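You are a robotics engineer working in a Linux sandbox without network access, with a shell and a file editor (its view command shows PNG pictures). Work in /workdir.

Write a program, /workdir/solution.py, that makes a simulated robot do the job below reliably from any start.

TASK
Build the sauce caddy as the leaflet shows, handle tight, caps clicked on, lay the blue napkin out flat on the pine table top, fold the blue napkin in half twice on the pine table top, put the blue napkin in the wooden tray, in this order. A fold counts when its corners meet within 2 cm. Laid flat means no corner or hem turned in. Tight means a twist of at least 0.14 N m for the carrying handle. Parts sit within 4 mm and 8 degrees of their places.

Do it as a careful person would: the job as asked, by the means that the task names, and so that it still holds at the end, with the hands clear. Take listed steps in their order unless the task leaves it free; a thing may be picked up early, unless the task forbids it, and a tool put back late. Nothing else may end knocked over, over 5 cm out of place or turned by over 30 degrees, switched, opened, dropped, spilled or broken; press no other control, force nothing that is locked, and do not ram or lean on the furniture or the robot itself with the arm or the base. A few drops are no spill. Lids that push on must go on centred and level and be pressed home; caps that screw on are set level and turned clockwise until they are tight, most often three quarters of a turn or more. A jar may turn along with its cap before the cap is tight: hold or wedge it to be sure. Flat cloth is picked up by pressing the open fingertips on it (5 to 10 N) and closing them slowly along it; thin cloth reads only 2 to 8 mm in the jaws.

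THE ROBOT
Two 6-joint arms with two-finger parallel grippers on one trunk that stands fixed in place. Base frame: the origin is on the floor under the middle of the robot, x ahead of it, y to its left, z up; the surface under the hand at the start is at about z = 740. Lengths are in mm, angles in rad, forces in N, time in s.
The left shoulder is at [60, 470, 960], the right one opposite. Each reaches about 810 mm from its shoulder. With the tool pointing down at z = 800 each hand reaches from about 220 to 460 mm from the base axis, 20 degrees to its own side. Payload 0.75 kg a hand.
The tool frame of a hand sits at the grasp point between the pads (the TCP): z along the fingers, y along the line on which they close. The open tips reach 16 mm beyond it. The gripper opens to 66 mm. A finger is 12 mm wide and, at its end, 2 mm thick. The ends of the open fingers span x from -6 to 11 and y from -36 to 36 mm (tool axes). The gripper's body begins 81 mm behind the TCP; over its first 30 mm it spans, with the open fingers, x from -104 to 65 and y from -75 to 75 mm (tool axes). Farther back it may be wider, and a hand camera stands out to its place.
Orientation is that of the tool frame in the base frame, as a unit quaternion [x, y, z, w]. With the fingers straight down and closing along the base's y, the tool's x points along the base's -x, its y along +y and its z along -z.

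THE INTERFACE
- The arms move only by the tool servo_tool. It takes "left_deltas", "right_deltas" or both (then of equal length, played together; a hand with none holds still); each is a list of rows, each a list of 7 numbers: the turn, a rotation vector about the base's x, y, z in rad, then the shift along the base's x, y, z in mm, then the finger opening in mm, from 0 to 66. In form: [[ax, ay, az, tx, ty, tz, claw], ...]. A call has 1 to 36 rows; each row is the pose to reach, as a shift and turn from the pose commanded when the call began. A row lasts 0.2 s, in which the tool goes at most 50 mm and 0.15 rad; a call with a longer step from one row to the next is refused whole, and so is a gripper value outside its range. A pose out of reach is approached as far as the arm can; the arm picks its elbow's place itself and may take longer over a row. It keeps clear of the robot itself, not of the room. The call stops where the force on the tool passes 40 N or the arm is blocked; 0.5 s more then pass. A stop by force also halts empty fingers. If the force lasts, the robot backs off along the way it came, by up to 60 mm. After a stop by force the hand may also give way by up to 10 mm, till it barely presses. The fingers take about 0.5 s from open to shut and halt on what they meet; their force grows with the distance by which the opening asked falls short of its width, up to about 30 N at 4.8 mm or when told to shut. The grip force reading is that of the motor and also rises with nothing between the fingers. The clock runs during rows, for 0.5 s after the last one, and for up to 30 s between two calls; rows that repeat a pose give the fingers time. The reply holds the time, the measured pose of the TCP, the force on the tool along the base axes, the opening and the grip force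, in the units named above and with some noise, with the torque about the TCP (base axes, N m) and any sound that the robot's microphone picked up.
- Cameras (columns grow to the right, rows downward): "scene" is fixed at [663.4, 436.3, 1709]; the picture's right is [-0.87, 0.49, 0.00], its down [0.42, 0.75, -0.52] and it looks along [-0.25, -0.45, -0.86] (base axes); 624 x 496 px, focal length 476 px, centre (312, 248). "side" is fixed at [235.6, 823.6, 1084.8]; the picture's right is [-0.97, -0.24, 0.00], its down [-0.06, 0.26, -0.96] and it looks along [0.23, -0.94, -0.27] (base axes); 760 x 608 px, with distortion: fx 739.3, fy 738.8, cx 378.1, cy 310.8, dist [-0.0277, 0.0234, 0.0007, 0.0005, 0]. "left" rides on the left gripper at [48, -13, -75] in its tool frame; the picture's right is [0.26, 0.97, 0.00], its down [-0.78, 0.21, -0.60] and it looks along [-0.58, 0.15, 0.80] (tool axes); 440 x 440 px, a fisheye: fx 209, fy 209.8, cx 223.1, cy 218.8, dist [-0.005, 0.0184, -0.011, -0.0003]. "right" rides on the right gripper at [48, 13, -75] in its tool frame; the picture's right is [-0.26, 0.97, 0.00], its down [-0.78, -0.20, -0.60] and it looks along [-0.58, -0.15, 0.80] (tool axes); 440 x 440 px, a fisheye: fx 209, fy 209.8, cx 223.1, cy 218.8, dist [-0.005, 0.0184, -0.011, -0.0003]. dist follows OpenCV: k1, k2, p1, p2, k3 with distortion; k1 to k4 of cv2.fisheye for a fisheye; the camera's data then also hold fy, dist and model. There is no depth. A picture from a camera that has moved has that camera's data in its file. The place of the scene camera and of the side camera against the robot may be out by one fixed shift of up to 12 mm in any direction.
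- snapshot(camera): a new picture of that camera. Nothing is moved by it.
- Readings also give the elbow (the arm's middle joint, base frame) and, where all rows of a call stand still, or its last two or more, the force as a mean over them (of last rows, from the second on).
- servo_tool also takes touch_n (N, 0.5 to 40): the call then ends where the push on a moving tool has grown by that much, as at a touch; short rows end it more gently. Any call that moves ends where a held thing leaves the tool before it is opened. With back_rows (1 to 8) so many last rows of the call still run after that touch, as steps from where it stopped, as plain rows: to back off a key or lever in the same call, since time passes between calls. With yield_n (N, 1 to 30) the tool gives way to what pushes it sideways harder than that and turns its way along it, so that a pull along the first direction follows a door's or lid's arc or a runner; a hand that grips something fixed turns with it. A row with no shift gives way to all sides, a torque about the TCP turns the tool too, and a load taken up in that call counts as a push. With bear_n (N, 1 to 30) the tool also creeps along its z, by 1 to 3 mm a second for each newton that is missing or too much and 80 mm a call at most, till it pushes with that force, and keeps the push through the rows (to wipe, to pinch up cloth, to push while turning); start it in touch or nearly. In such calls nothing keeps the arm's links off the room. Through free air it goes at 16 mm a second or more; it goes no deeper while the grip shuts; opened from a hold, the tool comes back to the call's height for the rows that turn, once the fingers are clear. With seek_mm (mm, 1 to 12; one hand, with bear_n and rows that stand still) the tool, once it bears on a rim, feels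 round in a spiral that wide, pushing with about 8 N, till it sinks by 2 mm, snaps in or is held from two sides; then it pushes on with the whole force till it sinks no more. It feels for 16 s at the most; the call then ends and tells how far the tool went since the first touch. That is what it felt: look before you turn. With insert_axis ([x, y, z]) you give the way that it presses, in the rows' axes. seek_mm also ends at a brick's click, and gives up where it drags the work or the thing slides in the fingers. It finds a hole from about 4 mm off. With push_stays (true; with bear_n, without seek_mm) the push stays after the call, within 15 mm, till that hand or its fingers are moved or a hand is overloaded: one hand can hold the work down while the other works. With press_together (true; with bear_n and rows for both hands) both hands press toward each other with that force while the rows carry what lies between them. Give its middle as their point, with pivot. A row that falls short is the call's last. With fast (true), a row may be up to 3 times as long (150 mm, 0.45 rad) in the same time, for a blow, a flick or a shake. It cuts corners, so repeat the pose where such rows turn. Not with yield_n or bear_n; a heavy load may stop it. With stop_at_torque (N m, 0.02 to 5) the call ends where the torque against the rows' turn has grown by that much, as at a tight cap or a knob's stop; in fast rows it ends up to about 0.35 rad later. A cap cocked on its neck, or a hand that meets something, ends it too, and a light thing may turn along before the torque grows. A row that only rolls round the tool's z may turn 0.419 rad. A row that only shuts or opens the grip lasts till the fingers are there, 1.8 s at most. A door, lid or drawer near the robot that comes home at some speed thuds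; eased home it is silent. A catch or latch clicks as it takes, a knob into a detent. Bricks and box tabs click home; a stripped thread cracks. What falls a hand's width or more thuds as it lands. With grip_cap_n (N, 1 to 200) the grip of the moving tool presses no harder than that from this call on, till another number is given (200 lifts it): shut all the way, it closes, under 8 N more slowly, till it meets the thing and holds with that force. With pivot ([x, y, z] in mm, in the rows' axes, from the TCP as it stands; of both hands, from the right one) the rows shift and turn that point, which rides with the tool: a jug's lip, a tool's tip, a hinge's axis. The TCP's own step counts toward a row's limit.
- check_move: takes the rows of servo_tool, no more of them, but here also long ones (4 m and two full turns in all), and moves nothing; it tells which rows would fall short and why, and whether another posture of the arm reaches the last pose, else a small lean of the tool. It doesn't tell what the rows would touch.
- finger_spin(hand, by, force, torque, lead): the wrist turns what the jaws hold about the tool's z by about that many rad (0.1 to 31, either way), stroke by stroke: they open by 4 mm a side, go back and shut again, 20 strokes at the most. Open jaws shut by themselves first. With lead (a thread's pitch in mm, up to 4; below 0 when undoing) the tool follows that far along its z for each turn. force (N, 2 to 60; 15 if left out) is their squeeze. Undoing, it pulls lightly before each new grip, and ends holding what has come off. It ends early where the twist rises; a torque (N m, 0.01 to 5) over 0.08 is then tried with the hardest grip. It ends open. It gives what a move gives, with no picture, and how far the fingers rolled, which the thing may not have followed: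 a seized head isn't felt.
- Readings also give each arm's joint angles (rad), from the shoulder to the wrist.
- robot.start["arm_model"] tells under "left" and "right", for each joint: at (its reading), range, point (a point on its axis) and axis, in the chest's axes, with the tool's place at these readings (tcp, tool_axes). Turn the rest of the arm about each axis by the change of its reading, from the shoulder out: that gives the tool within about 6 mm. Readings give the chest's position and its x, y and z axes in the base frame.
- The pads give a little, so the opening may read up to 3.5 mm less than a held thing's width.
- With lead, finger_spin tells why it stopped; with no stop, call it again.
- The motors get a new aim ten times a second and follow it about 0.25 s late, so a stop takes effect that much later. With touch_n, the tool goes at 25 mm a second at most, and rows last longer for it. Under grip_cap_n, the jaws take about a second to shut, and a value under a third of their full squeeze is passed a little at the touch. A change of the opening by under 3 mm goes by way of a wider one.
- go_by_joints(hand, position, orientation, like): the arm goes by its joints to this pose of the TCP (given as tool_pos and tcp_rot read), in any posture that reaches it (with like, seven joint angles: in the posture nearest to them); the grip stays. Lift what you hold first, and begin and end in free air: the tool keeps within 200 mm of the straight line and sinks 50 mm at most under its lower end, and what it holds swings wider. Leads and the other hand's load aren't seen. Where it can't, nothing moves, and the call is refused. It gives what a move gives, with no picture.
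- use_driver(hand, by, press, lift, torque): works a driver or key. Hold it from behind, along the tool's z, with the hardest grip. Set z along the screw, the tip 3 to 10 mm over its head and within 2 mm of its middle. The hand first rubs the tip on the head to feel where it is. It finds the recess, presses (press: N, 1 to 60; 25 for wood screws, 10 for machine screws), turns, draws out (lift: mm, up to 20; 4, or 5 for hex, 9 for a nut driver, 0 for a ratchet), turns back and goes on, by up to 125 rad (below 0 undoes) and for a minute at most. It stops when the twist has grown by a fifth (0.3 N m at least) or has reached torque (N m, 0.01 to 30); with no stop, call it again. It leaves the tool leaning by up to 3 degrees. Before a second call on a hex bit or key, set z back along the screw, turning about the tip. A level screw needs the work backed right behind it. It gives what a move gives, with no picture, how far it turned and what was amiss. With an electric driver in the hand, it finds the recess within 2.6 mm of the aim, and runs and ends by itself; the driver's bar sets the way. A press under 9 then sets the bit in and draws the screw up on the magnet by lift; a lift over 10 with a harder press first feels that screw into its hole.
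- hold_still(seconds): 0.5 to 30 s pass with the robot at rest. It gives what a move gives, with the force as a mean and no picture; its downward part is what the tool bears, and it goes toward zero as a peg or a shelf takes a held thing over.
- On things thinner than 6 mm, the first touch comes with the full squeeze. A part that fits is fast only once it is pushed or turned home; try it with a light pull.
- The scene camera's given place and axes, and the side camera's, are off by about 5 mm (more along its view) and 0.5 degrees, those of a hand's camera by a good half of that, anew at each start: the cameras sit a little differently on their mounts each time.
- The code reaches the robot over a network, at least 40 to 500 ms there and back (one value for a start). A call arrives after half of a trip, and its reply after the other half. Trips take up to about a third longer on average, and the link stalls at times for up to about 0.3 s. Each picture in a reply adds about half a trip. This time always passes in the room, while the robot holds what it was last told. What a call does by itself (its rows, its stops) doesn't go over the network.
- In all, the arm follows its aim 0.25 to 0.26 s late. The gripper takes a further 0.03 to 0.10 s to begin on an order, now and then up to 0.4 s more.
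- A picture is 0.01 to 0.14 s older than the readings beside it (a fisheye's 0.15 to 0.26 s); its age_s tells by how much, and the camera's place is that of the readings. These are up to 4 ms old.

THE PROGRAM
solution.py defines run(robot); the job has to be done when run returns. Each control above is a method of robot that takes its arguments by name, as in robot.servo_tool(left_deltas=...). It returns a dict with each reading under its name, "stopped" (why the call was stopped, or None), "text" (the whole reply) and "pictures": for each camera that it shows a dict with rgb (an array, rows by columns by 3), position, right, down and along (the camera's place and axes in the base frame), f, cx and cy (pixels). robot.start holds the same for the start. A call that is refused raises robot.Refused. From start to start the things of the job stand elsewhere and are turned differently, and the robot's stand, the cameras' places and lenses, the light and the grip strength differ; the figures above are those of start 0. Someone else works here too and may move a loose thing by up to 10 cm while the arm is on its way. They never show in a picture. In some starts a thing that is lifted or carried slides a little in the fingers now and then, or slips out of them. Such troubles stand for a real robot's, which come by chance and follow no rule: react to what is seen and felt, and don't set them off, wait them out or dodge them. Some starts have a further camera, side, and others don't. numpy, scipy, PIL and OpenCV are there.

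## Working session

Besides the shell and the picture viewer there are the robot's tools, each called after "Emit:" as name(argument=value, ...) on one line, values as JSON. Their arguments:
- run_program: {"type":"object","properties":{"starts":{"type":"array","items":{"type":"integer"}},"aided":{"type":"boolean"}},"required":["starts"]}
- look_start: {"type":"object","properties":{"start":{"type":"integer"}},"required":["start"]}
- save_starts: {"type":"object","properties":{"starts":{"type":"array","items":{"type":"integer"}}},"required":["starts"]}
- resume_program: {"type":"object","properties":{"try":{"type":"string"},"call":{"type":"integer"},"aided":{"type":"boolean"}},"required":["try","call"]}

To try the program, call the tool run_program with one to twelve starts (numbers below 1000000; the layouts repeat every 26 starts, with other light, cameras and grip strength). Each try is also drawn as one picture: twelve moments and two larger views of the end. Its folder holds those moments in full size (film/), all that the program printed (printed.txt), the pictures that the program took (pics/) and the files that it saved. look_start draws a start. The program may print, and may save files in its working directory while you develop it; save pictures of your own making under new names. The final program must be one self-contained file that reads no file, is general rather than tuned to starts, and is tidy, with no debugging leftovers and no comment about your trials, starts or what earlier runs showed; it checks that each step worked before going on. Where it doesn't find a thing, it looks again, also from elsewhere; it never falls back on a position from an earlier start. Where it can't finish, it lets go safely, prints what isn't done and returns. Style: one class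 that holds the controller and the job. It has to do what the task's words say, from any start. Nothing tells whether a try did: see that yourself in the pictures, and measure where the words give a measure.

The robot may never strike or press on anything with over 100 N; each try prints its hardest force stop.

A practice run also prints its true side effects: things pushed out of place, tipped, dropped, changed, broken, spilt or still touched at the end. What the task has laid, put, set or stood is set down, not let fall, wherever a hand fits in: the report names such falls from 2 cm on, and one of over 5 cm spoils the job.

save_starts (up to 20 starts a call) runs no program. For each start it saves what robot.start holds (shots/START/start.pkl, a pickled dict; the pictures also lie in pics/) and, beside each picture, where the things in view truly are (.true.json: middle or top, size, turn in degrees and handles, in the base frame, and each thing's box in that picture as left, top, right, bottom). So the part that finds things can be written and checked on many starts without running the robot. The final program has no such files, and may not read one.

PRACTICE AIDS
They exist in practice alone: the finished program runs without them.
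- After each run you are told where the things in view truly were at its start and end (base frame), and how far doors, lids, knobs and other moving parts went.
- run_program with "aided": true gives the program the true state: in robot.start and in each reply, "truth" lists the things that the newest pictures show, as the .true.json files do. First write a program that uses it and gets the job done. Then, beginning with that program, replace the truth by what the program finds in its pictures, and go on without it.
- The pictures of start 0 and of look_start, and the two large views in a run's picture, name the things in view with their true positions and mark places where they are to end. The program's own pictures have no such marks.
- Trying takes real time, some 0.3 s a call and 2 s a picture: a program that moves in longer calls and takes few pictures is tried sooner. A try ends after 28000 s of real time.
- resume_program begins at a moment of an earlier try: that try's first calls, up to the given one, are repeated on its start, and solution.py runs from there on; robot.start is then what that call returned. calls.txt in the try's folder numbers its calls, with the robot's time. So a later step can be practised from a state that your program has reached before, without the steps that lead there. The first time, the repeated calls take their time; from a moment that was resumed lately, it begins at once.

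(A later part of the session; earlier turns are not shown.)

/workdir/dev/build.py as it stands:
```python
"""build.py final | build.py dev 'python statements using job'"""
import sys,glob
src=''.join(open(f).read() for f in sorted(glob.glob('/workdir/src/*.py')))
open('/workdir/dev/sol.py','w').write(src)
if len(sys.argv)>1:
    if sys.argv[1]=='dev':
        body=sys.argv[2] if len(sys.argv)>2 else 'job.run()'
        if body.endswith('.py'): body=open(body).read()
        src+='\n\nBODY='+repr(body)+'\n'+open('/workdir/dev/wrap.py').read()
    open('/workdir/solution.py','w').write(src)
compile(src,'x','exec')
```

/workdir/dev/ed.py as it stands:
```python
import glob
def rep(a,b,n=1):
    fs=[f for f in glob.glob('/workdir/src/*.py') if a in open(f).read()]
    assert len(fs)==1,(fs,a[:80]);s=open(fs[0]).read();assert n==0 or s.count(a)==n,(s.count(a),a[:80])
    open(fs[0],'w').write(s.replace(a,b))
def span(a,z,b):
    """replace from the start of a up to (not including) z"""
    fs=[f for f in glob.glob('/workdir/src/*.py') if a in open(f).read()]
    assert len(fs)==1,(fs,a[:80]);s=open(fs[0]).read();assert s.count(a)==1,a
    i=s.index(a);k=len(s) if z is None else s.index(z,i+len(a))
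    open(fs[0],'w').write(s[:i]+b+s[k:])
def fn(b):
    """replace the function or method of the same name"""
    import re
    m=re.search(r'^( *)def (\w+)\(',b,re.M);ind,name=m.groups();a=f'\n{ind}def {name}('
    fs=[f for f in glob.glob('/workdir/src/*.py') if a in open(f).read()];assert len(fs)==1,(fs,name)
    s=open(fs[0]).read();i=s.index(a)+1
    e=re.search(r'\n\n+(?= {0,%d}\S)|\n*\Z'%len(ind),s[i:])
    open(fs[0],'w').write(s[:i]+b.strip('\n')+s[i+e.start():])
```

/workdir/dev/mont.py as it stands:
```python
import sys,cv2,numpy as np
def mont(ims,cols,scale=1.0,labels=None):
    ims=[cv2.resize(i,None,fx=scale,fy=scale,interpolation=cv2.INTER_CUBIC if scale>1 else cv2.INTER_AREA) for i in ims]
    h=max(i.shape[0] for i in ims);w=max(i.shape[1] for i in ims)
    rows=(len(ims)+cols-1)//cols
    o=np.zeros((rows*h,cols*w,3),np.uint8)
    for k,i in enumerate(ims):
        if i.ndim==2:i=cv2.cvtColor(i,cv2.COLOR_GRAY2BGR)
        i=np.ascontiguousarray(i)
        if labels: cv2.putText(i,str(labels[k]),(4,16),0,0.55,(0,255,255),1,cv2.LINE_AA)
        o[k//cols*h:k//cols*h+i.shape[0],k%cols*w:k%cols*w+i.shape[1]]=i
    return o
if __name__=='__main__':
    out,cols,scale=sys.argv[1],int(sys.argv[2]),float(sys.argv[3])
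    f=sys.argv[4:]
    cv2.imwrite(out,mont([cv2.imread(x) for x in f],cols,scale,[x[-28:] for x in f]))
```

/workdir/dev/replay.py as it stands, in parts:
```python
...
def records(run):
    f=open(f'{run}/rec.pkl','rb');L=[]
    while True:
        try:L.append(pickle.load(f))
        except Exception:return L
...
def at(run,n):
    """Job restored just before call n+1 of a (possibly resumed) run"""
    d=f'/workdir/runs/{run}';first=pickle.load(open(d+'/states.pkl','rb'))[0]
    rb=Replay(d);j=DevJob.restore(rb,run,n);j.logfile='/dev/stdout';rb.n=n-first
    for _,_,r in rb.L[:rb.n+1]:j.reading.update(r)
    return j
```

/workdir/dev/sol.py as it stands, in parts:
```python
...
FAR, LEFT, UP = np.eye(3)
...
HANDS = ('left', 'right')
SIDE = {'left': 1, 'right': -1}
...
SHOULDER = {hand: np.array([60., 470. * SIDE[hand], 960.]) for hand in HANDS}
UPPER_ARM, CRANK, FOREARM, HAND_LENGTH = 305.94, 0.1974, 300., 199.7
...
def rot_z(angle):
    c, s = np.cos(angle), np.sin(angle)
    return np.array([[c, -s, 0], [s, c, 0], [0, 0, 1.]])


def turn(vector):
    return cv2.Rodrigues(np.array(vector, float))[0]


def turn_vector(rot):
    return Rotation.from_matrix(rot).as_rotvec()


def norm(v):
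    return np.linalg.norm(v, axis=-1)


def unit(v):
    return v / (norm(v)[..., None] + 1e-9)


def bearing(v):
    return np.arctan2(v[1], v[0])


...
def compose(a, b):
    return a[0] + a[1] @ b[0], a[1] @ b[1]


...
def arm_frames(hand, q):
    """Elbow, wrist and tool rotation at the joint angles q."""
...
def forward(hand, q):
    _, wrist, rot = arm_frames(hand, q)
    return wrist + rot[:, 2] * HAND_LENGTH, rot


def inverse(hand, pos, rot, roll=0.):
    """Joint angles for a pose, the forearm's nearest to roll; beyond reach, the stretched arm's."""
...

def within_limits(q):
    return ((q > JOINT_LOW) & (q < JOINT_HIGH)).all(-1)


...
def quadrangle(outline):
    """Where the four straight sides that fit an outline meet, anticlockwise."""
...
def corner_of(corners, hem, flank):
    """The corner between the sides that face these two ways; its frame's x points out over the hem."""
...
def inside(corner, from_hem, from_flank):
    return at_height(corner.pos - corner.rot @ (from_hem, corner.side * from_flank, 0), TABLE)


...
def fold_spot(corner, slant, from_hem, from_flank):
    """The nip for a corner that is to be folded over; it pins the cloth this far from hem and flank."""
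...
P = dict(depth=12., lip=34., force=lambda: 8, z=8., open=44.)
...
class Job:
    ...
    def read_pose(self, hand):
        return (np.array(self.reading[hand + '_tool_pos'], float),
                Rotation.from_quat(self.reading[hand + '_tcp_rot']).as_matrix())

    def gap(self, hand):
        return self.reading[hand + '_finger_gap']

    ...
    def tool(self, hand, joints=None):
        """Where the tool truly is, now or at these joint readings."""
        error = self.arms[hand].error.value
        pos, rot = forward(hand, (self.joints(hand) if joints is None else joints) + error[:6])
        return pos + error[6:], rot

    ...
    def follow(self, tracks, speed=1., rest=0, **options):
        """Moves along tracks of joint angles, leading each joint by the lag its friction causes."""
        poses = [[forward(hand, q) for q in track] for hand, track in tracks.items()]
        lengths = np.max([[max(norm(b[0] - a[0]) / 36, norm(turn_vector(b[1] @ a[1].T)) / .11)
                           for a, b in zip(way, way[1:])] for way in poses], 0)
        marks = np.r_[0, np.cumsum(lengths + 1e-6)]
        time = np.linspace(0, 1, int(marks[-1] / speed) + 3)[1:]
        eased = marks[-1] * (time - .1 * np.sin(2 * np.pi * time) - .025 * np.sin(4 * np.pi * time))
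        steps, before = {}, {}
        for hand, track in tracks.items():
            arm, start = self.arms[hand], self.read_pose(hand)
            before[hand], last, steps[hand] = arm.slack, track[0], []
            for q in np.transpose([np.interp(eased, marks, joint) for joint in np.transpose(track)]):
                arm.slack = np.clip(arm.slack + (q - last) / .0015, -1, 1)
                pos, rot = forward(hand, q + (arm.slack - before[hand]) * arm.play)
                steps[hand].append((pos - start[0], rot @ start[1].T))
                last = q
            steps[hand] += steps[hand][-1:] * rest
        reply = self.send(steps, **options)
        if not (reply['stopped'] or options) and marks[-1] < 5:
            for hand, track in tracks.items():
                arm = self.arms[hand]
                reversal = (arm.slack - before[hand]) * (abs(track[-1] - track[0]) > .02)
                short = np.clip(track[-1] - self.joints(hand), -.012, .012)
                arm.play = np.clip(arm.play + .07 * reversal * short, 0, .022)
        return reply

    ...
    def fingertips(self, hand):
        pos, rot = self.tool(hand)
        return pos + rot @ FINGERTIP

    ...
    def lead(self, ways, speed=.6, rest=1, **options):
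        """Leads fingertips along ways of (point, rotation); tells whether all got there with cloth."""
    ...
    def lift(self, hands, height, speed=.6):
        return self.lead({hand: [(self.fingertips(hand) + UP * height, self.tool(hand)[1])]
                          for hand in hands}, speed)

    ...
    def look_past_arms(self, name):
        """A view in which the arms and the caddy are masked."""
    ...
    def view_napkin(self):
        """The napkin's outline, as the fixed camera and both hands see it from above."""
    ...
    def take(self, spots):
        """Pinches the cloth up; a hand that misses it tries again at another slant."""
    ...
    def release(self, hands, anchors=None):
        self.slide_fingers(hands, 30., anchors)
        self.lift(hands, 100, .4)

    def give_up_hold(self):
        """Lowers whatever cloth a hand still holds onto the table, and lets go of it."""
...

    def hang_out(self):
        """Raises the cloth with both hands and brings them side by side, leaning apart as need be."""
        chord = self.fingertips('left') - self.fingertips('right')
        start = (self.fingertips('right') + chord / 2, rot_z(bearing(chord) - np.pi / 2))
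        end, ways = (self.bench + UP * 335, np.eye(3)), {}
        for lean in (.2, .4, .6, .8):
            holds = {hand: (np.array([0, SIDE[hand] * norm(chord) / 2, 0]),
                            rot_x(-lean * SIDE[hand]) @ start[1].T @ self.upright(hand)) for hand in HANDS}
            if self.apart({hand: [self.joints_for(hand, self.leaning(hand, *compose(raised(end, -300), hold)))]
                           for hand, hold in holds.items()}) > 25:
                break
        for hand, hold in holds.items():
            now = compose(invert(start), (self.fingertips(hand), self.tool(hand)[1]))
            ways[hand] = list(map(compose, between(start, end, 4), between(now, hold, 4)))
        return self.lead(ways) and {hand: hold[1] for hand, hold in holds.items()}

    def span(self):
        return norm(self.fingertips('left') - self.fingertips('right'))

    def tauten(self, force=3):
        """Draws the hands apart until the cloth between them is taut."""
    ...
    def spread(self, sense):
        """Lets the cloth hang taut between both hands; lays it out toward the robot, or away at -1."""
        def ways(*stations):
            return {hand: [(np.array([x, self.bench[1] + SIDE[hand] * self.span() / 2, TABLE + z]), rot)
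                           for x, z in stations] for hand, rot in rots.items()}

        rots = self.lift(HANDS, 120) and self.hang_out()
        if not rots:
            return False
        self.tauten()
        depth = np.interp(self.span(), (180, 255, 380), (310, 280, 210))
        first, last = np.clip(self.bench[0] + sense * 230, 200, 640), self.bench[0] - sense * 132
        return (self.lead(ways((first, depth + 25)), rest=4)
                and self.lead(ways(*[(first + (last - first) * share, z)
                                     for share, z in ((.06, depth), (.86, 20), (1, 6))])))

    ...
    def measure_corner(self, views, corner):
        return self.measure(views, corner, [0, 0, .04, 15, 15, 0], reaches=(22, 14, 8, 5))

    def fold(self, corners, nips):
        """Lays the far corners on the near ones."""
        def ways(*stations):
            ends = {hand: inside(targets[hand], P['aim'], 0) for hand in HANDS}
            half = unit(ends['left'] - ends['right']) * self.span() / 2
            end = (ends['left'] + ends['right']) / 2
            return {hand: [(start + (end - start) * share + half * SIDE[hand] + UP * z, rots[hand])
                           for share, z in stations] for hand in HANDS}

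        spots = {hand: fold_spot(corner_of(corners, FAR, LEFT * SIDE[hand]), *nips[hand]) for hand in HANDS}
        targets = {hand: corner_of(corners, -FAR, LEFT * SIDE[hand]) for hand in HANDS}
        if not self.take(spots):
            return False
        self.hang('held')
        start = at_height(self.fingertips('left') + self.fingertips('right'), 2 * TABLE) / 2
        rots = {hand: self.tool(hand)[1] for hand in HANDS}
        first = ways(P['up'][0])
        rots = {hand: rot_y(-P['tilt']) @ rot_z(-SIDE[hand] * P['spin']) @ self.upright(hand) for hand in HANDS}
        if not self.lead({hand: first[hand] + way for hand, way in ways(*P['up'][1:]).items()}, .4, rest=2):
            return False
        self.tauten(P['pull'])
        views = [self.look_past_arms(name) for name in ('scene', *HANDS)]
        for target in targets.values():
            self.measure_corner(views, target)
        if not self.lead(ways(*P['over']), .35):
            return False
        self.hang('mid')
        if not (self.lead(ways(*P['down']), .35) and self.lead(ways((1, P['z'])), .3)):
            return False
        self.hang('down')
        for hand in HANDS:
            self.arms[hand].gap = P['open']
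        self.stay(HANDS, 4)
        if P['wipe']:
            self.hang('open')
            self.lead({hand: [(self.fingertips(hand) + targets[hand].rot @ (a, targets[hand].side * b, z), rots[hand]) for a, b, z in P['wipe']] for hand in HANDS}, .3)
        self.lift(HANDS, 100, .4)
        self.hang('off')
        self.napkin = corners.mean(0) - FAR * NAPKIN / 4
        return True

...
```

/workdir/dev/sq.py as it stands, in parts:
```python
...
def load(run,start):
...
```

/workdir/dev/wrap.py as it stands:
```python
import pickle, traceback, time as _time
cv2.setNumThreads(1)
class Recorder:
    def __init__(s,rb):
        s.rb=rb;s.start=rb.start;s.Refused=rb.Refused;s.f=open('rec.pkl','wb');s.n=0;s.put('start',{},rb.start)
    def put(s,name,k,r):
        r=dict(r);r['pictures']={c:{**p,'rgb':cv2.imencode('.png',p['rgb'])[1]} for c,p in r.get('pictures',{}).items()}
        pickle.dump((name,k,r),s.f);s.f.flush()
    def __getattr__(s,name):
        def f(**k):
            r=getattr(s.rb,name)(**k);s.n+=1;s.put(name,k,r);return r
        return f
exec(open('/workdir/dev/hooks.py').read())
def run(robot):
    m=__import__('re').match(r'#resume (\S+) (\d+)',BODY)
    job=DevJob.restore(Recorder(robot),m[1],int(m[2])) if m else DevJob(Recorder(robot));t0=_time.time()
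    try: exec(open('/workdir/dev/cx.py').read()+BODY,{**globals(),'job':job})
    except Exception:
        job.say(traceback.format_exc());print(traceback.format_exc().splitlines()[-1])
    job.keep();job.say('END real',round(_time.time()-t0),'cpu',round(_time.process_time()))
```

Emit:
resume_program(try="056_start216", call=155, aided=true)

```text
start 216: the program ran to its end; ended at 359 s after 33 calls; force stops 0; side effects: none; picture: runs/060_start216/film.png
truly, at the start (base frame, mm): sauce caddy middle [387.0, 189.0, 760.0], turned 14.0 degrees; red squeeze bottle middle [521.0, 262.0, 787.0], turned -5.0 degrees; yellow squeeze bottle middle [565.0, 385.0, 787.0], turned -21.0 degrees; green squeeze bottle middle [473.0, 333.0, 787.0], turned -176.0 degrees; salt shaker middle [587.0, -340.0, 778.0], turned 22.0 degrees; carrying handle middle [523.0, -261.0, 811.0], turned -173.0 degrees; red nozzle cap middle [544.0, 456.0, 756.0], turned 23.0 degrees; yellow nozzle cap middle [427.0, 426.0, 756.0], turned -20.0 degrees; green nozzle cap middle [573.0, -16.0, 756.0], turned -116.0 degrees; blue napkin middle [447.0, -52.0, 761.0], its own corners [[450.0, -18.0, 741.0], [419.0, -131.0, 742.0], [411.0, -1.0, 741.0], [507.0, 41.0, 740.0]], 19% lying open; pine table top top [590.0, 0.0, 740.0], turned 90.0 degrees; tray top [377.0, -354.0, 745.0], turned -91.0 degrees; wooden tray middle [377.0, -354.0, 751.0], turned -91.0 degrees
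truly, at the end (base frame, mm): sauce caddy middle [387.0, 193.0, 760.0], turned 13.0 degrees; red squeeze bottle middle [521.0, 262.0, 787.0], turned -5.0 degrees; yellow squeeze bottle middle [565.0, 385.0, 787.0], turned -21.0 degrees; green squeeze bottle middle [473.0, 333.0, 787.0], turned -176.0 degrees; salt shaker middle [587.0, -340.0, 778.0], turned 22.0 degrees; carrying handle middle [429.0, -625.0, 811.0], turned 141.0 degrees; yellow nozzle cap middle [427.0, 426.0, 756.0], turned -20.0 degrees; green nozzle cap middle [554.0, -627.0, 756.0], turned -99.0 degrees; blue napkin middle [372.0, -74.0, 745.0], its own corners [[305.0, -210.0, 746.0], [268.0, -194.0, 741.0], [300.0, 95.0, 741.0], [364.0, 15.0, 749.0]], 55% lying open; pine table top top [590.0, 0.0, 740.0], turned 90.0 degrees; tray top [377.0, -354.0, 745.0], turned -91.0 degrees; wooden tray middle [377.0, -354.0, 751.0], turned -91.0 degrees; leaflet middle [765.0, 45.0, 873.0], turned -82.0 degrees
```

```bash
cd /workdir/dev; ./ff 60
```

```text
159 t307 NAP view [[560, -207, 743], [275, -192, 741], [274, 96, 741], [566, 81, 754]] open 99 754.0 []
162 t312 AIM left [-0.3 -5.6  0. ] 4.2 dip 0.03 25.241740984824027 0.0
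163 t312 AIM right [ 1.3 -1.8  0. ] -2.1 dip 0.03 25.24174098482399 0.0
169 t323 LANDED {'left': array([ 5.1, -5.3,  4.2]), 'right': array([3.1, 2.7, 3. ])}
172 t327 HANG held [[548, -197, 757], [284, -190, 741], [290, 99, 741], [553, 69, 741]] [] tips [551.  77. 745.] [ 550. -194.  751.] span 271.1 Fy -3.1 1.2 g 1.7 1.7
175 t340   < servo_tool {'bear_n': 7} STOP ['stopped in row 14 (left hand): the held thing left the tool']
176 t340 HANG taut [[416, -189, 879], [271, -192, 741], [298, 96, 741], [366, 18, 749]] [] tips [419. 113. 871.] [ 419. -186.  873.] span 299.2 Fy -1.5 0.7 g 0.1 1.7
179 t340   measure corner [276.4  97.  742. ] d [0. 0. 0.] axis [0. 0.] share 0.00 
179 t340   measure corner [ 272.7 -201.7  742. ] d [-3.7 -6.1 -0. ] axis [0. 0.] share 0.71 
180 t345 = fold False gaps 0.1 1.7
188 t358 NAP view [[305, -210, 746], [268, -194, 741], [300, 95, 741], [364, 15, 749]] open 55 776.0 [('10', 41)]
```

View /workdir/v/a.png

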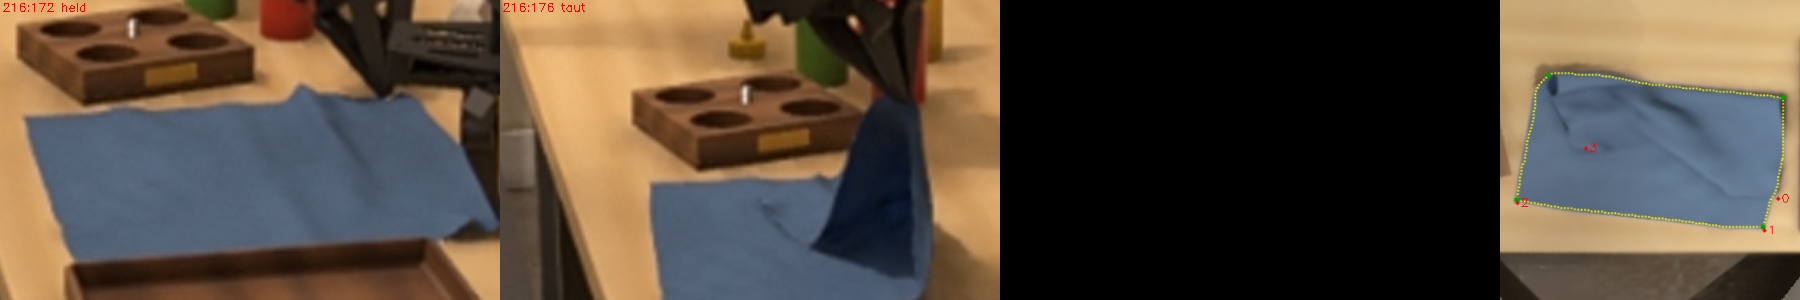

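```bash
cd /workdir/dev; cat > t.py <<'E'
#resume 056_start216 155
D,H=np.pi/4,np.pi/2
P.update(aim=10,up=[(.2,60),(.4,110),(.5,125)],over=[(.6,105),(.8,55)],down=[(.95,22),(1,12)],z=7,open=16.,wipe=[(18,12,0)],pull=3,tilt=.45,spin=1.2)
c=quadrangle(job.view_napkin())
job.say('STEP fold_across');job.fold(c,dict(left=(D,13,13),right=(D,13,13)));job.give_up_hold();job.view_napkin()
E
python3 build.py dev t.py
```

```text
(no output)
```

Emit:
resume_program(try="056_start216", call=155, aided=true)

```text
start 216: the program ran to its end; ended at 360 s after 38 calls; force stops 0; side effects: none; picture: runs/061_start216/film.png
truly, at the start (base frame, mm): sauce caddy middle [387.0, 189.0, 760.0], turned 14.0 degrees; red squeeze bottle middle [521.0, 262.0, 787.0], turned -5.0 degrees; yellow squeeze bottle middle [565.0, 385.0, 787.0], turned -21.0 degrees; green squeeze bottle middle [473.0, 333.0, 787.0], turned -176.0 degrees; salt shaker middle [587.0, -340.0, 778.0], turned 22.0 degrees; carrying handle middle [523.0, -261.0, 811.0], turned -173.0 degrees; red nozzle cap middle [544.0, 456.0, 756.0], turned 23.0 degrees; yellow nozzle cap middle [427.0, 426.0, 756.0], turned -20.0 degrees; green nozzle cap middle [573.0, -16.0, 756.0], turned -116.0 degrees; blue napkin middle [447.0, -52.0, 761.0], its own corners [[450.0, -18.0, 741.0], [419.0, -131.0, 742.0], [411.0, -1.0, 741.0], [507.0, 41.0, 740.0]], 19% lying open; pine table top top [590.0, 0.0, 740.0], turned 90.0 degrees; tray top [377.0, -354.0, 745.0], turned -91.0 degrees; wooden tray middle [377.0, -354.0, 751.0], turned -91.0 degrees
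truly, at the end (base frame, mm): sauce caddy middle [387.0, 193.0, 760.0], turned 13.0 degrees; red squeeze bottle middle [521.0, 262.0, 787.0], turned -5.0 degrees; yellow squeeze bottle middle [565.0, 385.0, 787.0], turned -21.0 degrees; green squeeze bottle middle [473.0, 333.0, 787.0], turned -176.0 degrees; salt shaker middle [587.0, -340.0, 778.0], turned 22.0 degrees; carrying handle middle [429.0, -625.0, 811.0], turned 141.0 degrees; red nozzle cap middle [544.0, 456.0, 756.0], turned 23.0 degrees; yellow nozzle cap middle [427.0, 426.0, 756.0], turned -20.0 degrees; green nozzle cap middle [554.0, -627.0, 756.0], turned -99.0 degrees; blue napkin middle [340.0, -39.0, 743.0], its own corners [[307.0, -174.0, 779.0], [304.0, -189.0, 741.0], [256.0, 94.0, 741.0], [272.0, 84.0, 766.0]], 47% lying open; pine table top top [590.0, 0.0, 740.0], turned 90.0 degrees; tray top [377.0, -354.0, 745.0], turned -91.0 degrees; wooden tray middle [377.0, -354.0, 751.0], turned -91.0 degrees
```

```bash
cd /workdir/dev; ./ff 61
```

```text
159 t307 NAP view [[560, -207, 743], [275, -192, 741], [274, 96, 741], [566, 81, 754]] open 99 754.0 []
162 t312 AIM left [ 3.6 -4.8  0. ] 0.8 dip 0.03 25.384776310850206 0.0
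163 t312 AIM right [ 1.3 -1.7  0. ] -2.1 dip 0.03 25.384776310850224 0.0
169 t323 LANDED {'left': array([ 6.1, -3.3,  2.9]), 'right': array([ 1. , -0.2,  2.8])}
172 t327 HANG held [[552, -193, 758], [290, -200, 741], [285, 89, 741], [558, 73, 764]] [] tips [559.  75. 746.] [ 554. -190.  752.] span 264.9 Fy -5.1 1.7 g 1.4 1.4
176 t340 HANG taut [[419, -184, 879], [304, -193, 741], [264, 92, 741], [407, 79, 889]] [] tips [416.  84. 873.] [ 422. -181.  873.] span 265.6 Fy -6.5 3.9 g 1.4 1.4
179 t340   measure corner [267.8  98.4 742. ] d [-8.6  1.1  0. ] axis [ 0. -0.] share 0.47 
179 t340   measure corner [ 297.2 -193.4  742. ] d [20.8  2.2 -0. ] axis [ 0. -0.] share 0.73 
181 t345 HANG mid [[351, -184, 802], [305, -192, 741], [263, 92, 741], [325, 81, 814]] [] tips [335.  88. 799.] [ 356. -181.  796.] span 269.7 Fy -4.1 3.8 g 1.4 1.4
184 t348 HANG down [[312, -185, 765], [305, -189, 741], [256, 93, 741], [284, 79, 780]] [('10', 25), ('32', 50)] tips [295.  86. 764.] [ 317. -182.  758.] span 269.4 Fy -3.4 4.2 g 1.4 1.4
186 t351 HANG open [[307, -174, 779], [304, -189, 741], [256, 94, 741], [286, 83, 775]] [('10', 41), ('32', 47)] tips [294.  85. 764.] [ 317. -186.  756.] span 272.5 Fy -1.7 -0.4 g 16.3 16.4
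189 t355 HANG off [[307, -174, 779], [304, -189, 741], [256, 94, 741], [272, 84, 766]] [('10', 41), ('32', 31)] tips [288.  95. 861.] [ 304. -195.  861.] span 290.3 Fy -0.3 0.8 g 16.3 16.4
193 t359 NAP view [[307, -174, 779], [304, -189, 741], [256, 94, 741], [272, 84, 766]] open 47 779.0 [('10', 41), ('32', 31)]
```

View /workdir/v/a.png

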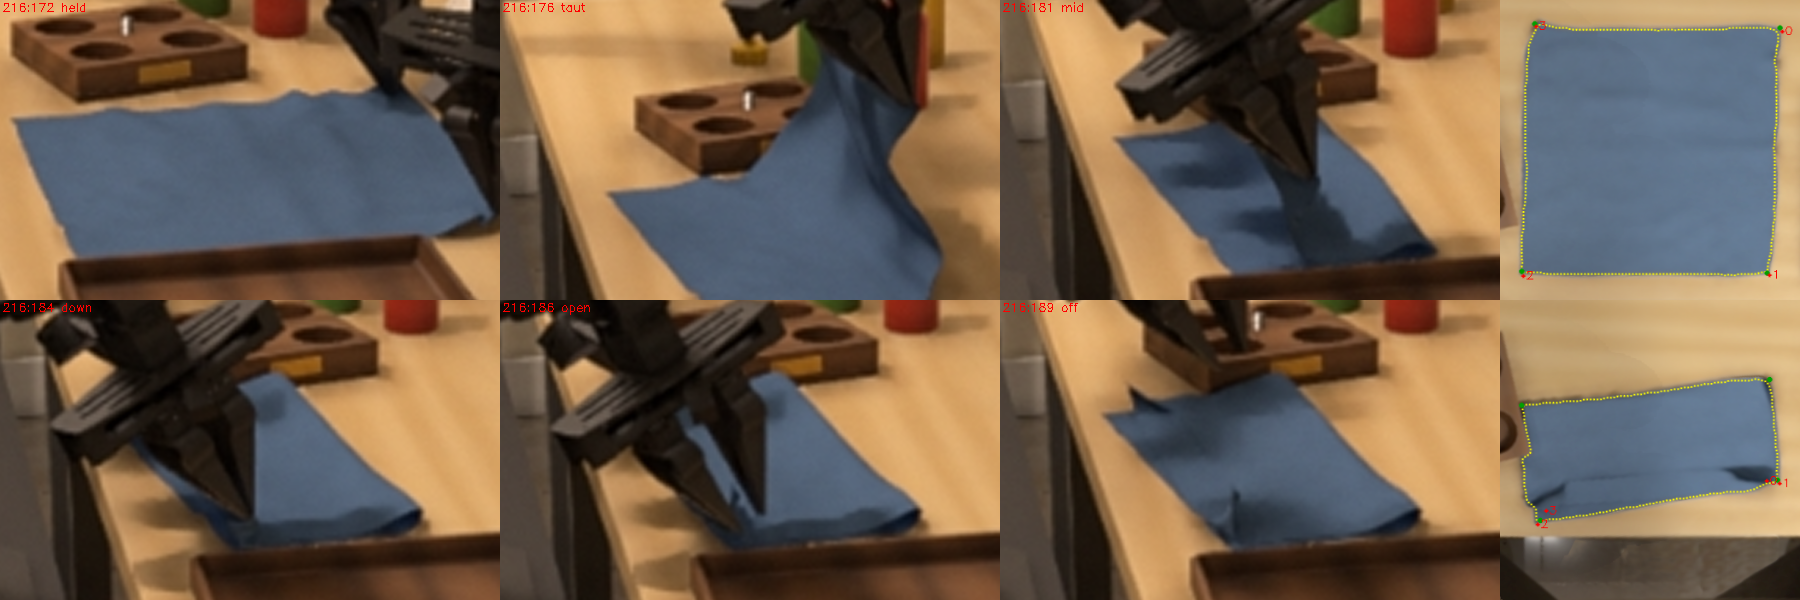

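```bash
cd /workdir/dev; cat > a.py <<'E'
from replay import *
for r,n in (('056_start86',178),('056_start164',296),('058_start190',159),('058_start86',230),('056_start216',149),('056_start8',175),('058_start8',204)):
    for k in (-1,0,1,2):
        j=at(r,n+k);c=j.robot.L[n+k]
        print(r,n+k,len(c[1].get('left_deltas',[])),[(j.fingertips(h).round().tolist(),j.tool(h)[1][:,2].round(2).tolist(),round(bearing(j.tool(h)[1][:,1]),2),j.gap(h)) for h in HANDS],round(j.span()))
E
python3 a.py | sed 's/np.float64//g'
```

```text
056_start86 177 16 [([636.0, 76.0, 1015.0], [0.56, -0.59, -0.58], (2.89), 1.8), ([636.0, -200.0, 1035.0], [0.49, 0.44, -0.75], (-2.65), 1.6)] 277
056_start86 178 27 [([293.0, 80.0, 764.0], [0.04, -0.22, -0.98], (2.77), 1.8), ([294.0, -206.0, 761.0], [0.04, 0.21, -0.98], (-2.66), 1.6)] 286
056_start86 179 10 [([290.0, 77.0, 765.0], [0.04, -0.22, -0.97], (2.77), 30.4), ([294.0, -214.0, 759.0], [0.03, 0.19, -0.98], (-2.67), 30.5)] 292
056_start86 180 9 [([298.0, 88.0, 858.0], [0.04, -0.2, -0.98], (2.77), 30.4), ([294.0, -213.0, 856.0], [0.02, 0.19, -0.98], (-2.66), 30.5)] 302
056_start164 295 16 [([635.0, 79.0, 1004.0], [0.55, -0.59, -0.59], (2.82), 1.6), ([636.0, -204.0, 1030.0], [0.49, 0.44, -0.75], (-2.7), 1.1)] 284
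056_start164 296 27 [([295.0, 82.0, 766.0], [0.04, -0.21, -0.98], (2.73), 1.6), ([294.0, -210.0, 760.0], [0.03, 0.21, -0.98], (-2.72), 1.1)] 293
056_start164 297 10 [([292.0, 79.0, 766.0], [0.04, -0.22, -0.97], (2.72), 30.0), ([294.0, -217.0, 758.0], [0.03, 0.19, -0.98], (-2.72), 29.6)] 297
056_start164 298 9 [([299.0, 91.0, 859.0], [0.04, -0.19, -0.98], (2.73), 30.0), ([293.0, -218.0, 855.0], [0.02, 0.19, -0.98], (-2.71), 29.6)] 309
058_start190 158 17 [([636.0, 112.0, 1018.0], [0.55, -0.56, -0.63], (2.75), 1.9), ([636.0, -150.0, 1046.0], [0.55, 0.52, -0.66], (-2.76), 1.3)] 263
058_start190 159 28 [([296.0, 116.0, 764.0], [0.04, -0.21, -0.98], (2.69), 1.7), ([293.0, -159.0, 760.0], [0.03, 0.21, -0.98], (-2.72), 1.3)] 275
058_start190 160 10 [([292.0, 113.0, 764.0], [0.04, -0.21, -0.98], (2.68), 29.9), ([294.0, -167.0, 758.0], [0.03, 0.19, -0.98], (-2.72), 30.7)] 280
058_start190 161 9 [([299.0, 125.0, 856.0], [0.04, -0.19, -0.98], (2.7), 29.9), ([295.0, -166.0, 855.0], [0.03, 0.19, -0.98], (-2.72), 30.7)] 292
058_start86 229 17 [([636.0, 111.0, 1016.0], [0.52, -0.54, -0.66], (-1.43), 1.8), ([640.0, -157.0, 1017.0], [0.52, 0.51, -0.69], (0.31), 1.8)] 268
058_start86 230 27 [([293.0, 118.0, 765.0], [0.04, -0.22, -0.98], (-1.16), 1.9), ([295.0, -158.0, 764.0], [0.04, 0.21, -0.98], (0.35), 1.8)] 276
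058_start86 231 10 [([291.0, 115.0, 765.0], [0.04, -0.22, -0.97], (-1.16), 30.2), ([295.0, -164.0, 762.0], [0.04, 0.2, -0.98], (0.35), 30.2)] 280
058_start86 232 9 [([294.0, 122.0, 861.0], [0.04, -0.2, -0.98], (-1.16), 30.2), ([295.0, -164.0, 859.0], [0.03, 0.2, -0.98], (0.35), 30.2)] 286
056_start216 148 16 [([197.0, 79.0, 1037.0], [0.02, -0.21, -0.98], (0.38), 1.6), ([197.0, -210.0, 1044.0], [0.02, 0.24, -0.97], (2.74), 1.4)] 289
056_start216 149 25 [([547.0, 82.0, 743.0], [0.08, -0.27, -0.96], (0.38), 1.7), ([547.0, -200.0, 744.0], [-0.0, 0.2, -0.98], (2.74), 1.4)] 283
056_start216 150 10 [([546.0, 82.0, 743.0], [0.08, -0.28, -0.96], (0.37), 29.4), ([542.0, -201.0, 744.0], [-0.02, 0.19, -0.98], (2.73), 27.5)] 283
056_start216 151 9 [([553.0, 95.0, 826.0], [0.07, -0.25, -0.97], (0.39), 29.4), ([549.0, -220.0, 826.0], [-0.02, 0.18, -0.98], (2.71), 29.7)] 314
056_start8 174 16 [([196.0, 80.0, 1037.0], [0.02, -0.21, -0.98], (0.39), 1.7), ([197.0, -209.0, 1037.0], [0.02, 0.21, -0.98], (2.76), 1.5)] 289
056_start8 175 24 [([545.0, 80.0, 744.0], [0.05, -0.25, -0.97], (0.4), 1.7), ([548.0, -203.0, 744.0], [-0.0, 0.21, -0.98], (2.76), 1.5)] 283
056_start8 176 10 [([546.0, 79.0, 745.0], [0.05, -0.25, -0.97], (0.4), 30.5), ([545.0, -204.0, 744.0], [-0.02, 0.2, -0.98], (2.75), 27.5)] 284
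056_start8 177 9 [([548.0, 97.0, 827.0], [0.07, -0.25, -0.97], (0.42), 30.5), ([551.0, -218.0, 828.0], [-0.02, 0.18, -0.98], (2.73), 30.4)] 316
058_start8 203 16 [([199.0, 123.0, 1039.0], [0.02, -0.21, -0.98], (0.43), 1.7), ([201.0, -167.0, 1038.0], [0.02, 0.21, -0.98], (2.69), 1.6)] 289
058_start8 204 24 [([546.0, 123.0, 743.0], [-0.0, -0.21, -0.98], (0.42), 1.7), ([544.0, -159.0, 743.0], [-0.0, 0.21, -0.98], (2.7), 1.5)] 283
058_start8 205 10 [([540.0, 121.0, 743.0], [-0.02, -0.2, -0.98], (0.43), 27.9), ([538.0, -157.0, 744.0], [-0.02, 0.2, -0.98], (2.69), 27.3)] 278
058_start8 206 9 [([548.0, 140.0, 825.0], [-0.03, -0.19, -0.98], (0.44), 29.8), ([543.0, -176.0, 827.0], [-0.03, 0.18, -0.98], (2.68), 29.5)] 316
```

```bash
cd /workdir/dev; cat > sag.py <<'E'
from replay import *
from scipy.optimize import least_squares
def levers(hand,q):
    e,w,R=arm_frames(hand,q);s=-SIDE[hand];ax=rot_z(s*q[0])[:,1];f=unit(w-e)
    a5=R@rot_z(-s*q[5])[:,1]
    T=lambda v,a:np.cross(v,-UP)@a
    u=unit(e-SHOULDER[hand]);z=R[:,2];x=R[:,0]
    M=np.zeros((6,12))
    M[1,:3]=T(u,ax),T(f,ax),T(z,ax);M[2,3:5]=T(f,ax),T(z,ax);M[3,5]=T(z,s*f);M[4,6]=T(z,a5)
    M[1,7]=M[2,8]=T(x,ax);M[3,9]=T(x,s*f);M[4,10]=T(x,a5);M[5,11]=T(x,s*z)
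    return M
def data(d):
    L=records(d);f=open(d+'/states.pkl','rb');S={}
    while True:
        try:n,s=pickle.load(f);S[n]=s['arms']
        except Exception:break
    rd=dict(L[0][2]);out=[];prev={}
    for i in range(1,len(L)):
        name,k,r=L[i];old=dict(rd);rd.update(r)
        if name=='snapshot':continue
        for h in HANDS:
            if name!='servo_tool' or r['stopped'] or 'reach' in r['text'] or any('deltas' not in a for a in k):prev.pop(h,None);continue
            if h+'_deltas' not in k:continue
            pose=lambda r:(np.array(r[h+'_tool_pos']),Rotation.from_quat(r[h+'_tcp_rot']).as_matrix())
            qs=[inverse(h,*pose(x),x[h+'_joint angles'][4]) for x in (old,rd)];row=np.array(k[h+'_deltas'][-1]);sl=S[i-1][h]['slack']
            if min(pose(old)[0][2],pose(rd)[0][2])>790 and h in prev and norm(row[3:6])>60 and min(old[h+'_finger_gap'],rd[h+'_finger_gap'])>20 and rd[h+'_gripper_force']<3:
                out.append((h,qs,[levers(h,q) for q in qs],(prev[h],sl),row))
            prev[h]=sl
    return out
def res(p,D):
    o=[]
    for h,qs,M,sl,row in D:
        (a,A),(b,B)=[forward(h,q-m@p[:12]+s*p[12:]) for q,m,s in zip(qs,M,sl)]
        o.append(np.r_[b-a-row[3:6],150*turn_vector(B@A.T@turn(row[:3]).T)])
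    return np.array(o)
ALL=[]
np.set_printoptions(precision=1)
for r in sys.argv[1:]:
    D=data('/workdir/runs/'+r)[:70];ALL+=D[::3]
    p=least_squares(lambda p:np.r_[res(p,D).ravel(),p*30],np.zeros(18),loss='soft_l1',x_scale=.01,max_nfev=8).x
    print(r,len(D),p*1000,'|',res(p*(np.arange(18)>11),D).std(0),res(p,D).std(0))
p=least_squares(lambda p:np.r_[res(p,ALL).ravel(),p[7:12]*3e5],np.zeros(18),loss='soft_l1',x_scale=.01,max_nfev=10).x;print(p*1000,res(p,ALL).std(0))
E
time python3 sag.py 058_start8 058_start216 058_start242 056_start86 $(cd ../runs; ls -d 051_* | head -4)
```

```text
058_start8 70 [22.3  5.9  2.8  7.9 -3.9  5.9 10.3 -0.8  1.2 -2.5 -0.5  3.7  2.6 14.8  4.7  1.9  1.1  3.1] | [2.1 2.4 7.1 2.6 1.9 0.9] [1.3 1.6 2.4 0.8 0.8 0.7]
058_start216 70 [20.3  7.2 -0.2  7.7  5.7  7.3  1.2  0.2  2.8  0.2 -1.4 -2.2  2.2 13.5  5.4  1.5  1.7  2.9] | [1.7 2.1 6.1 2.5 1.7 1. ] [1.  1.2 1.7 0.6 0.6 0.7]
058_start242 70 [18.2  6.4  0.9  7.9  3.5  6.7  1.9 -2.3  4.4 -1.5 -3.1 -4.7  2.2 13.8  6.   1.8  3.2  3.1] | [1.7 2.1 5.9 2.5 1.7 1. ] [1.1 1.3 1.7 0.6 0.7 0.6]
056_start86 56 [14.  10.3  2.8  7.6  2.7 12.7  0.1  0.9  0.7  0.7 -2.3 -2.   2.2 11.6  5.   1.1  1.7  1.9] | [1.8 1.6 5.3 2.5 1.8 1.2] [0.9 1.  2.  0.7 0.7 0.6]
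051_start1 70 [22.3  5.   4.1  7.8  4.4  9.4 -1.6  0.8  2.2  1.  -3.4 -5.9  1.4 13.6  5.5  1.2  2.3  1.4] | [1.9 2.3 7.9 2.5 2.3 1.2] [1.3 1.2 2.4 0.7 0.8 0.6]
051_start11 70 [20.3  7.   5.2  7.3 -0.4 10.   5.1  1.5  0.1  1.1 -0.5  1.2  2.3 13.4  6.6  1.2  2.4  2.5] | [1.5 1.7 6.5 2.5 2.4 1.2] [0.7 0.9 2.1 0.6 0.7 0.7]
051_start12 70 [16.2  9.9  2.7  4.8  4.6 10.1  2.6  1.9 -1.   2.5 -1.  -5.9  2.  11.8  7.   1.6  2.1  2.1] | [1.8 2.  5.7 2.4 1.9 0.9] [1.2 1.2 2.3 0.7 0.6 0.5]
051_start14 70 [14.6  8.4  4.4  6.6  1.   7.5  3.6  0.5  0.8  3.1 -1.7  1.1  1.5 11.2  5.3  1.1  2.6  1.6] | [1.5 1.8 4.7 2.4 2.2 1.3] [0.8 1.  1.8 0.5 0.7 0.7]
[17.3  8.1  2.3  7.   0.8  6.7  3.6  0.   0.  -0.  -0.   0.   2.1 13.2  5.7  1.5  2.3  2.6] [1.1 1.3 2.1 0.7 0.7 0.6]
real	0m13.558s
user	0m12.832s
sys	0m0.264s
```

```bash
cd /workdir/dev; cp -r ../src src_bak7; cat > e.py <<'E'
from ed import *
rep('''def within_limits(q):''','''def sag(q):
    """How far the joints give way under the arm's weight."""
    upper, fore = np.sin([q[1] + CRANK, q[1] + q[2]])
    return np.array([0, .019 * upper + .008 * fore, .007 * fore, 0, 0, 0])


def within_limits(q):''')
rep('''            arm, start = self.arms[hand], self.read_pose(hand)
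            before[hand], last, steps[hand] = arm.slack, track[0], []
''','''            arm = self.arms[hand]
            before[hand], last, steps[hand] = arm.slack, track[0], []
            start = forward(hand, last - sag(last) + arm.slack * arm.play)
''')
rep("pos, rot = forward(hand, q + (arm.slack - before[hand]) * arm.play)","pos, rot = forward(hand, q - sag(q) + arm.slack * arm.play)")
rep("leading each joint by the lag its friction causes.","leading each joint by the lag that weight and friction cause.")
fn('''
    def fold(self, corners, nips):
        """Takes the near corners up, lays half of the cloth out, and the other half back over it."""
        def ways(*stations):
            ends = [inside(target, P['aim'], 0) for target in targets]
            frame = (np.mean(ends, 0), rot_z(bearing(ends[0] - ends[1]) - np.pi / 2))
            return {hand: [compose(frame, (np.array([x, SIDE[hand] * span / 2, z]), rots[hand]))
                           for x, z in stations] for hand in HANDS}

        targets = [corner_of(corners, -FAR, LEFT * SIDE[hand]) for hand in HANDS]
        if not self.take({hand: fold_spot(corner, *nips[hand]) for hand, corner in zip(HANDS, targets)}):
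            return False
        self.hang('held')
        rots = self.lift(HANDS, 120) and self.hang_out(self.bench - FAR * 180)
        if not rots:
            return False
        self.tauten()
        span = self.span()
        for hand, target in zip(HANDS, targets):
            target.pos, target.rot = self.bench + (-110, SIDE[hand] * (span / 2 + 8), 2), rot_z(np.pi)
        if not self.lead(ways(*P['out']), .5, rest=2):
            return False
        self.hang('half')
        for stations in P['back']:
            views = [self.look_past_arms(name) for name in ('scene', *HANDS)]
            for target in targets:
                self.measure_corner(views, target)
            if not self.lead(ways(*stations), .35, rest=2):
                return False
            self.hang('back')
        self.release(HANDS)
        self.hang('off')
        self.napkin = self.bench
        return True
''')
rep("def hang_out(self):","def hang_out(self, place):")
rep("end, ways = (self.bench + UP * 335, np.eye(3)), {}","end, ways = (place + UP * 335, np.eye(3)), {}")
rep("and self.hang_out()","and self.hang_out(self.bench)")
rep("[0, 0, .04, 15, 15, 0], reaches=(22, 14, 8, 5))","[0, 0, .06, 25, 25, 0], reaches=(40, 25, 14, 8, 5))")
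E
python3 e.py; cat > t.py <<'E'
#resume 056_start216 155
D,H=np.pi/4,np.pi/2
P.update(aim=14,out=[(-60,280),(100,140),(155,120)],back=[[(110,90),(60,45)],[(25,18),(0,8)]])
P.update(n1=dict(left=(.4,20,9),right=(.4,20,9)),n2=dict(left=(0,26,14),right=(0,26,18)))
c=quadrangle(job.view_napkin())
for step in (job.fold_across,job.fold_along):
    job.say('STEP',step.__name__);step(c);job.give_up_hold();c=quadrangle(job.view_napkin())
E
python3 build.py dev t.py
```

```text
(no output)
```

Emit:
resume_program(try="056_start216", call=155, aided=true)

```text
start 216: the program ran to its end; ended at 431 s after 77 calls; force stops 0; side effects: none; picture: runs/062_start216/film.png
truly, at the start (base frame, mm): sauce caddy middle [387.0, 189.0, 760.0], turned 14.0 degrees; red squeeze bottle middle [521.0, 262.0, 787.0], turned -5.0 degrees; yellow squeeze bottle middle [565.0, 385.0, 787.0], turned -21.0 degrees; green squeeze bottle middle [473.0, 333.0, 787.0], turned -176.0 degrees; salt shaker middle [587.0, -340.0, 778.0], turned 22.0 degrees; carrying handle middle [523.0, -261.0, 811.0], turned -173.0 degrees; red nozzle cap middle [544.0, 456.0, 756.0], turned 23.0 degrees; yellow nozzle cap middle [427.0, 426.0, 756.0], turned -20.0 degrees; green nozzle cap middle [573.0, -16.0, 756.0], turned -116.0 degrees; blue napkin middle [447.0, -52.0, 761.0], its own corners [[450.0, -18.0, 741.0], [419.0, -131.0, 742.0], [411.0, -1.0, 741.0], [507.0, 41.0, 740.0]], 19% lying open; pine table top top [590.0, 0.0, 740.0], turned 90.0 degrees; tray top [377.0, -354.0, 745.0], turned -91.0 degrees; wooden tray middle [377.0, -354.0, 751.0], turned -91.0 degrees
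truly, at the end (base frame, mm): sauce caddy middle [387.0, 193.0, 760.0], turned 13.0 degrees; red squeeze bottle middle [521.0, 262.0, 787.0], turned -5.0 degrees; yellow squeeze bottle middle [565.0, 385.0, 787.0], turned -21.0 degrees; green squeeze bottle middle [473.0, 333.0, 787.0], turned -176.0 degrees; salt shaker middle [587.0, -340.0, 778.0], turned 22.0 degrees; carrying handle middle [429.0, -625.0, 811.0], turned 141.0 degrees; red nozzle cap middle [544.0, 456.0, 756.0], turned 23.0 degrees; yellow nozzle cap middle [427.0, 426.0, 756.0], turned -20.0 degrees; green nozzle cap middle [554.0, -627.0, 756.0], turned -99.0 degrees; blue napkin middle [479.0, -36.0, 748.0], its own corners [[629.0, 51.0, 746.0], [512.0, -199.0, 748.0], [426.0, -66.0, 764.0], [345.0, 80.0, 754.0]], 60% lying open; pine table top top [590.0, 0.0, 740.0], turned 90.0 degrees; tray top [377.0, -354.0, 745.0], turned -91.0 degrees; wooden tray middle [377.0, -354.0, 751.0], turned -91.0 degrees; leaflet middle [765.0, 45.0, 873.0], turned -82.0 degrees
```

```bash
cd /workdir/dev; MM=430 ./ff 62
```

```text
159 t307 NAP view [[560, -207, 743], [275, -192, 741], [274, 96, 741], [566, 81, 754]] open 99 754.0 []
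162 t313 AIM left [0.1 3.4 0. ] -2.3 dip 0.03 28.92598496083555 0.0
163 t313 AIM right [2.3 1.9 0. ] 3.0 dip 0.03 28.925984960835542 0.0
168 t321 LANDED {'left': array([-1.1, -1.2,  0.9]), 'right': array([ 2.3,  1.5, -0.6])}
170 t326 = pinch False gaps 0.1 0.3
172 t328 AIM left [-5.  -2.6  0. ] -1.7 dip 0.08 28.92598496083555 0.0
173 t328 AIM right [5.1 2.7 0. ] 5.5 dip 0.08 28.925984960835542 0.0
181 t340 LANDED {'left': array([ 0.1, -0. ,  1.3]), 'right': array([ 0.4, -0.4, -0.2])}
183 t345 = pinch False gaps 0.1 1.3
185 t347 AIM left [ 4.1 -4.9  0. ] 6.3 dip -0.02 28.92598496083555 0.0
191 t356 LANDED {'left': array([ 1.6, -2.3,  1.9])}
193 t360 = pinch False gaps 0.0 1.3
195 t362 AIM left [-3.5  2.3  0. ] -4.1 dip 0.12 28.92598496083555 0.0
199 t369 LANDED {'left': array([-0.8,  1.5,  2.1])}
201 t373 = pinch False gaps 0.0 1.3
202 t375 = take False gaps 29.0 1.3
202 t375 = fold False gaps 29.0 1.3
210 t387 NAP view [[557, -204, 743], [274, -187, 748], [272, 90, 741], [556, 82, 754]] open 96 754.0 []
218 t410 HANG swivelled [[584, 74, 743], [539, -209, 748], [260, -192, 741], [298, 97, 755]] [] tips [ 292. -180.  741.] [554.  55. 743.] span 351.8 Fy 3.5 -1.9 g 0.0 0.1
222 t412 NAP view [[600, -8, 749], [527, -220, 748], [310, -140, 741], [334, 100, 755]] open 78 778.0 []
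225 t422 AIM left [-3.  26.5  0. ] -26.6 dip 0.03 33.000000000000014 0.0
226 t422 = take False gaps 32.7 32.7
226 t422 = fold False gaps 32.7 32.7
232 t430 NAP view [[629, 51, 746], [512, -199, 748], [426, -66, 764], [345, 80, 754]] open 60 780.0 []
```

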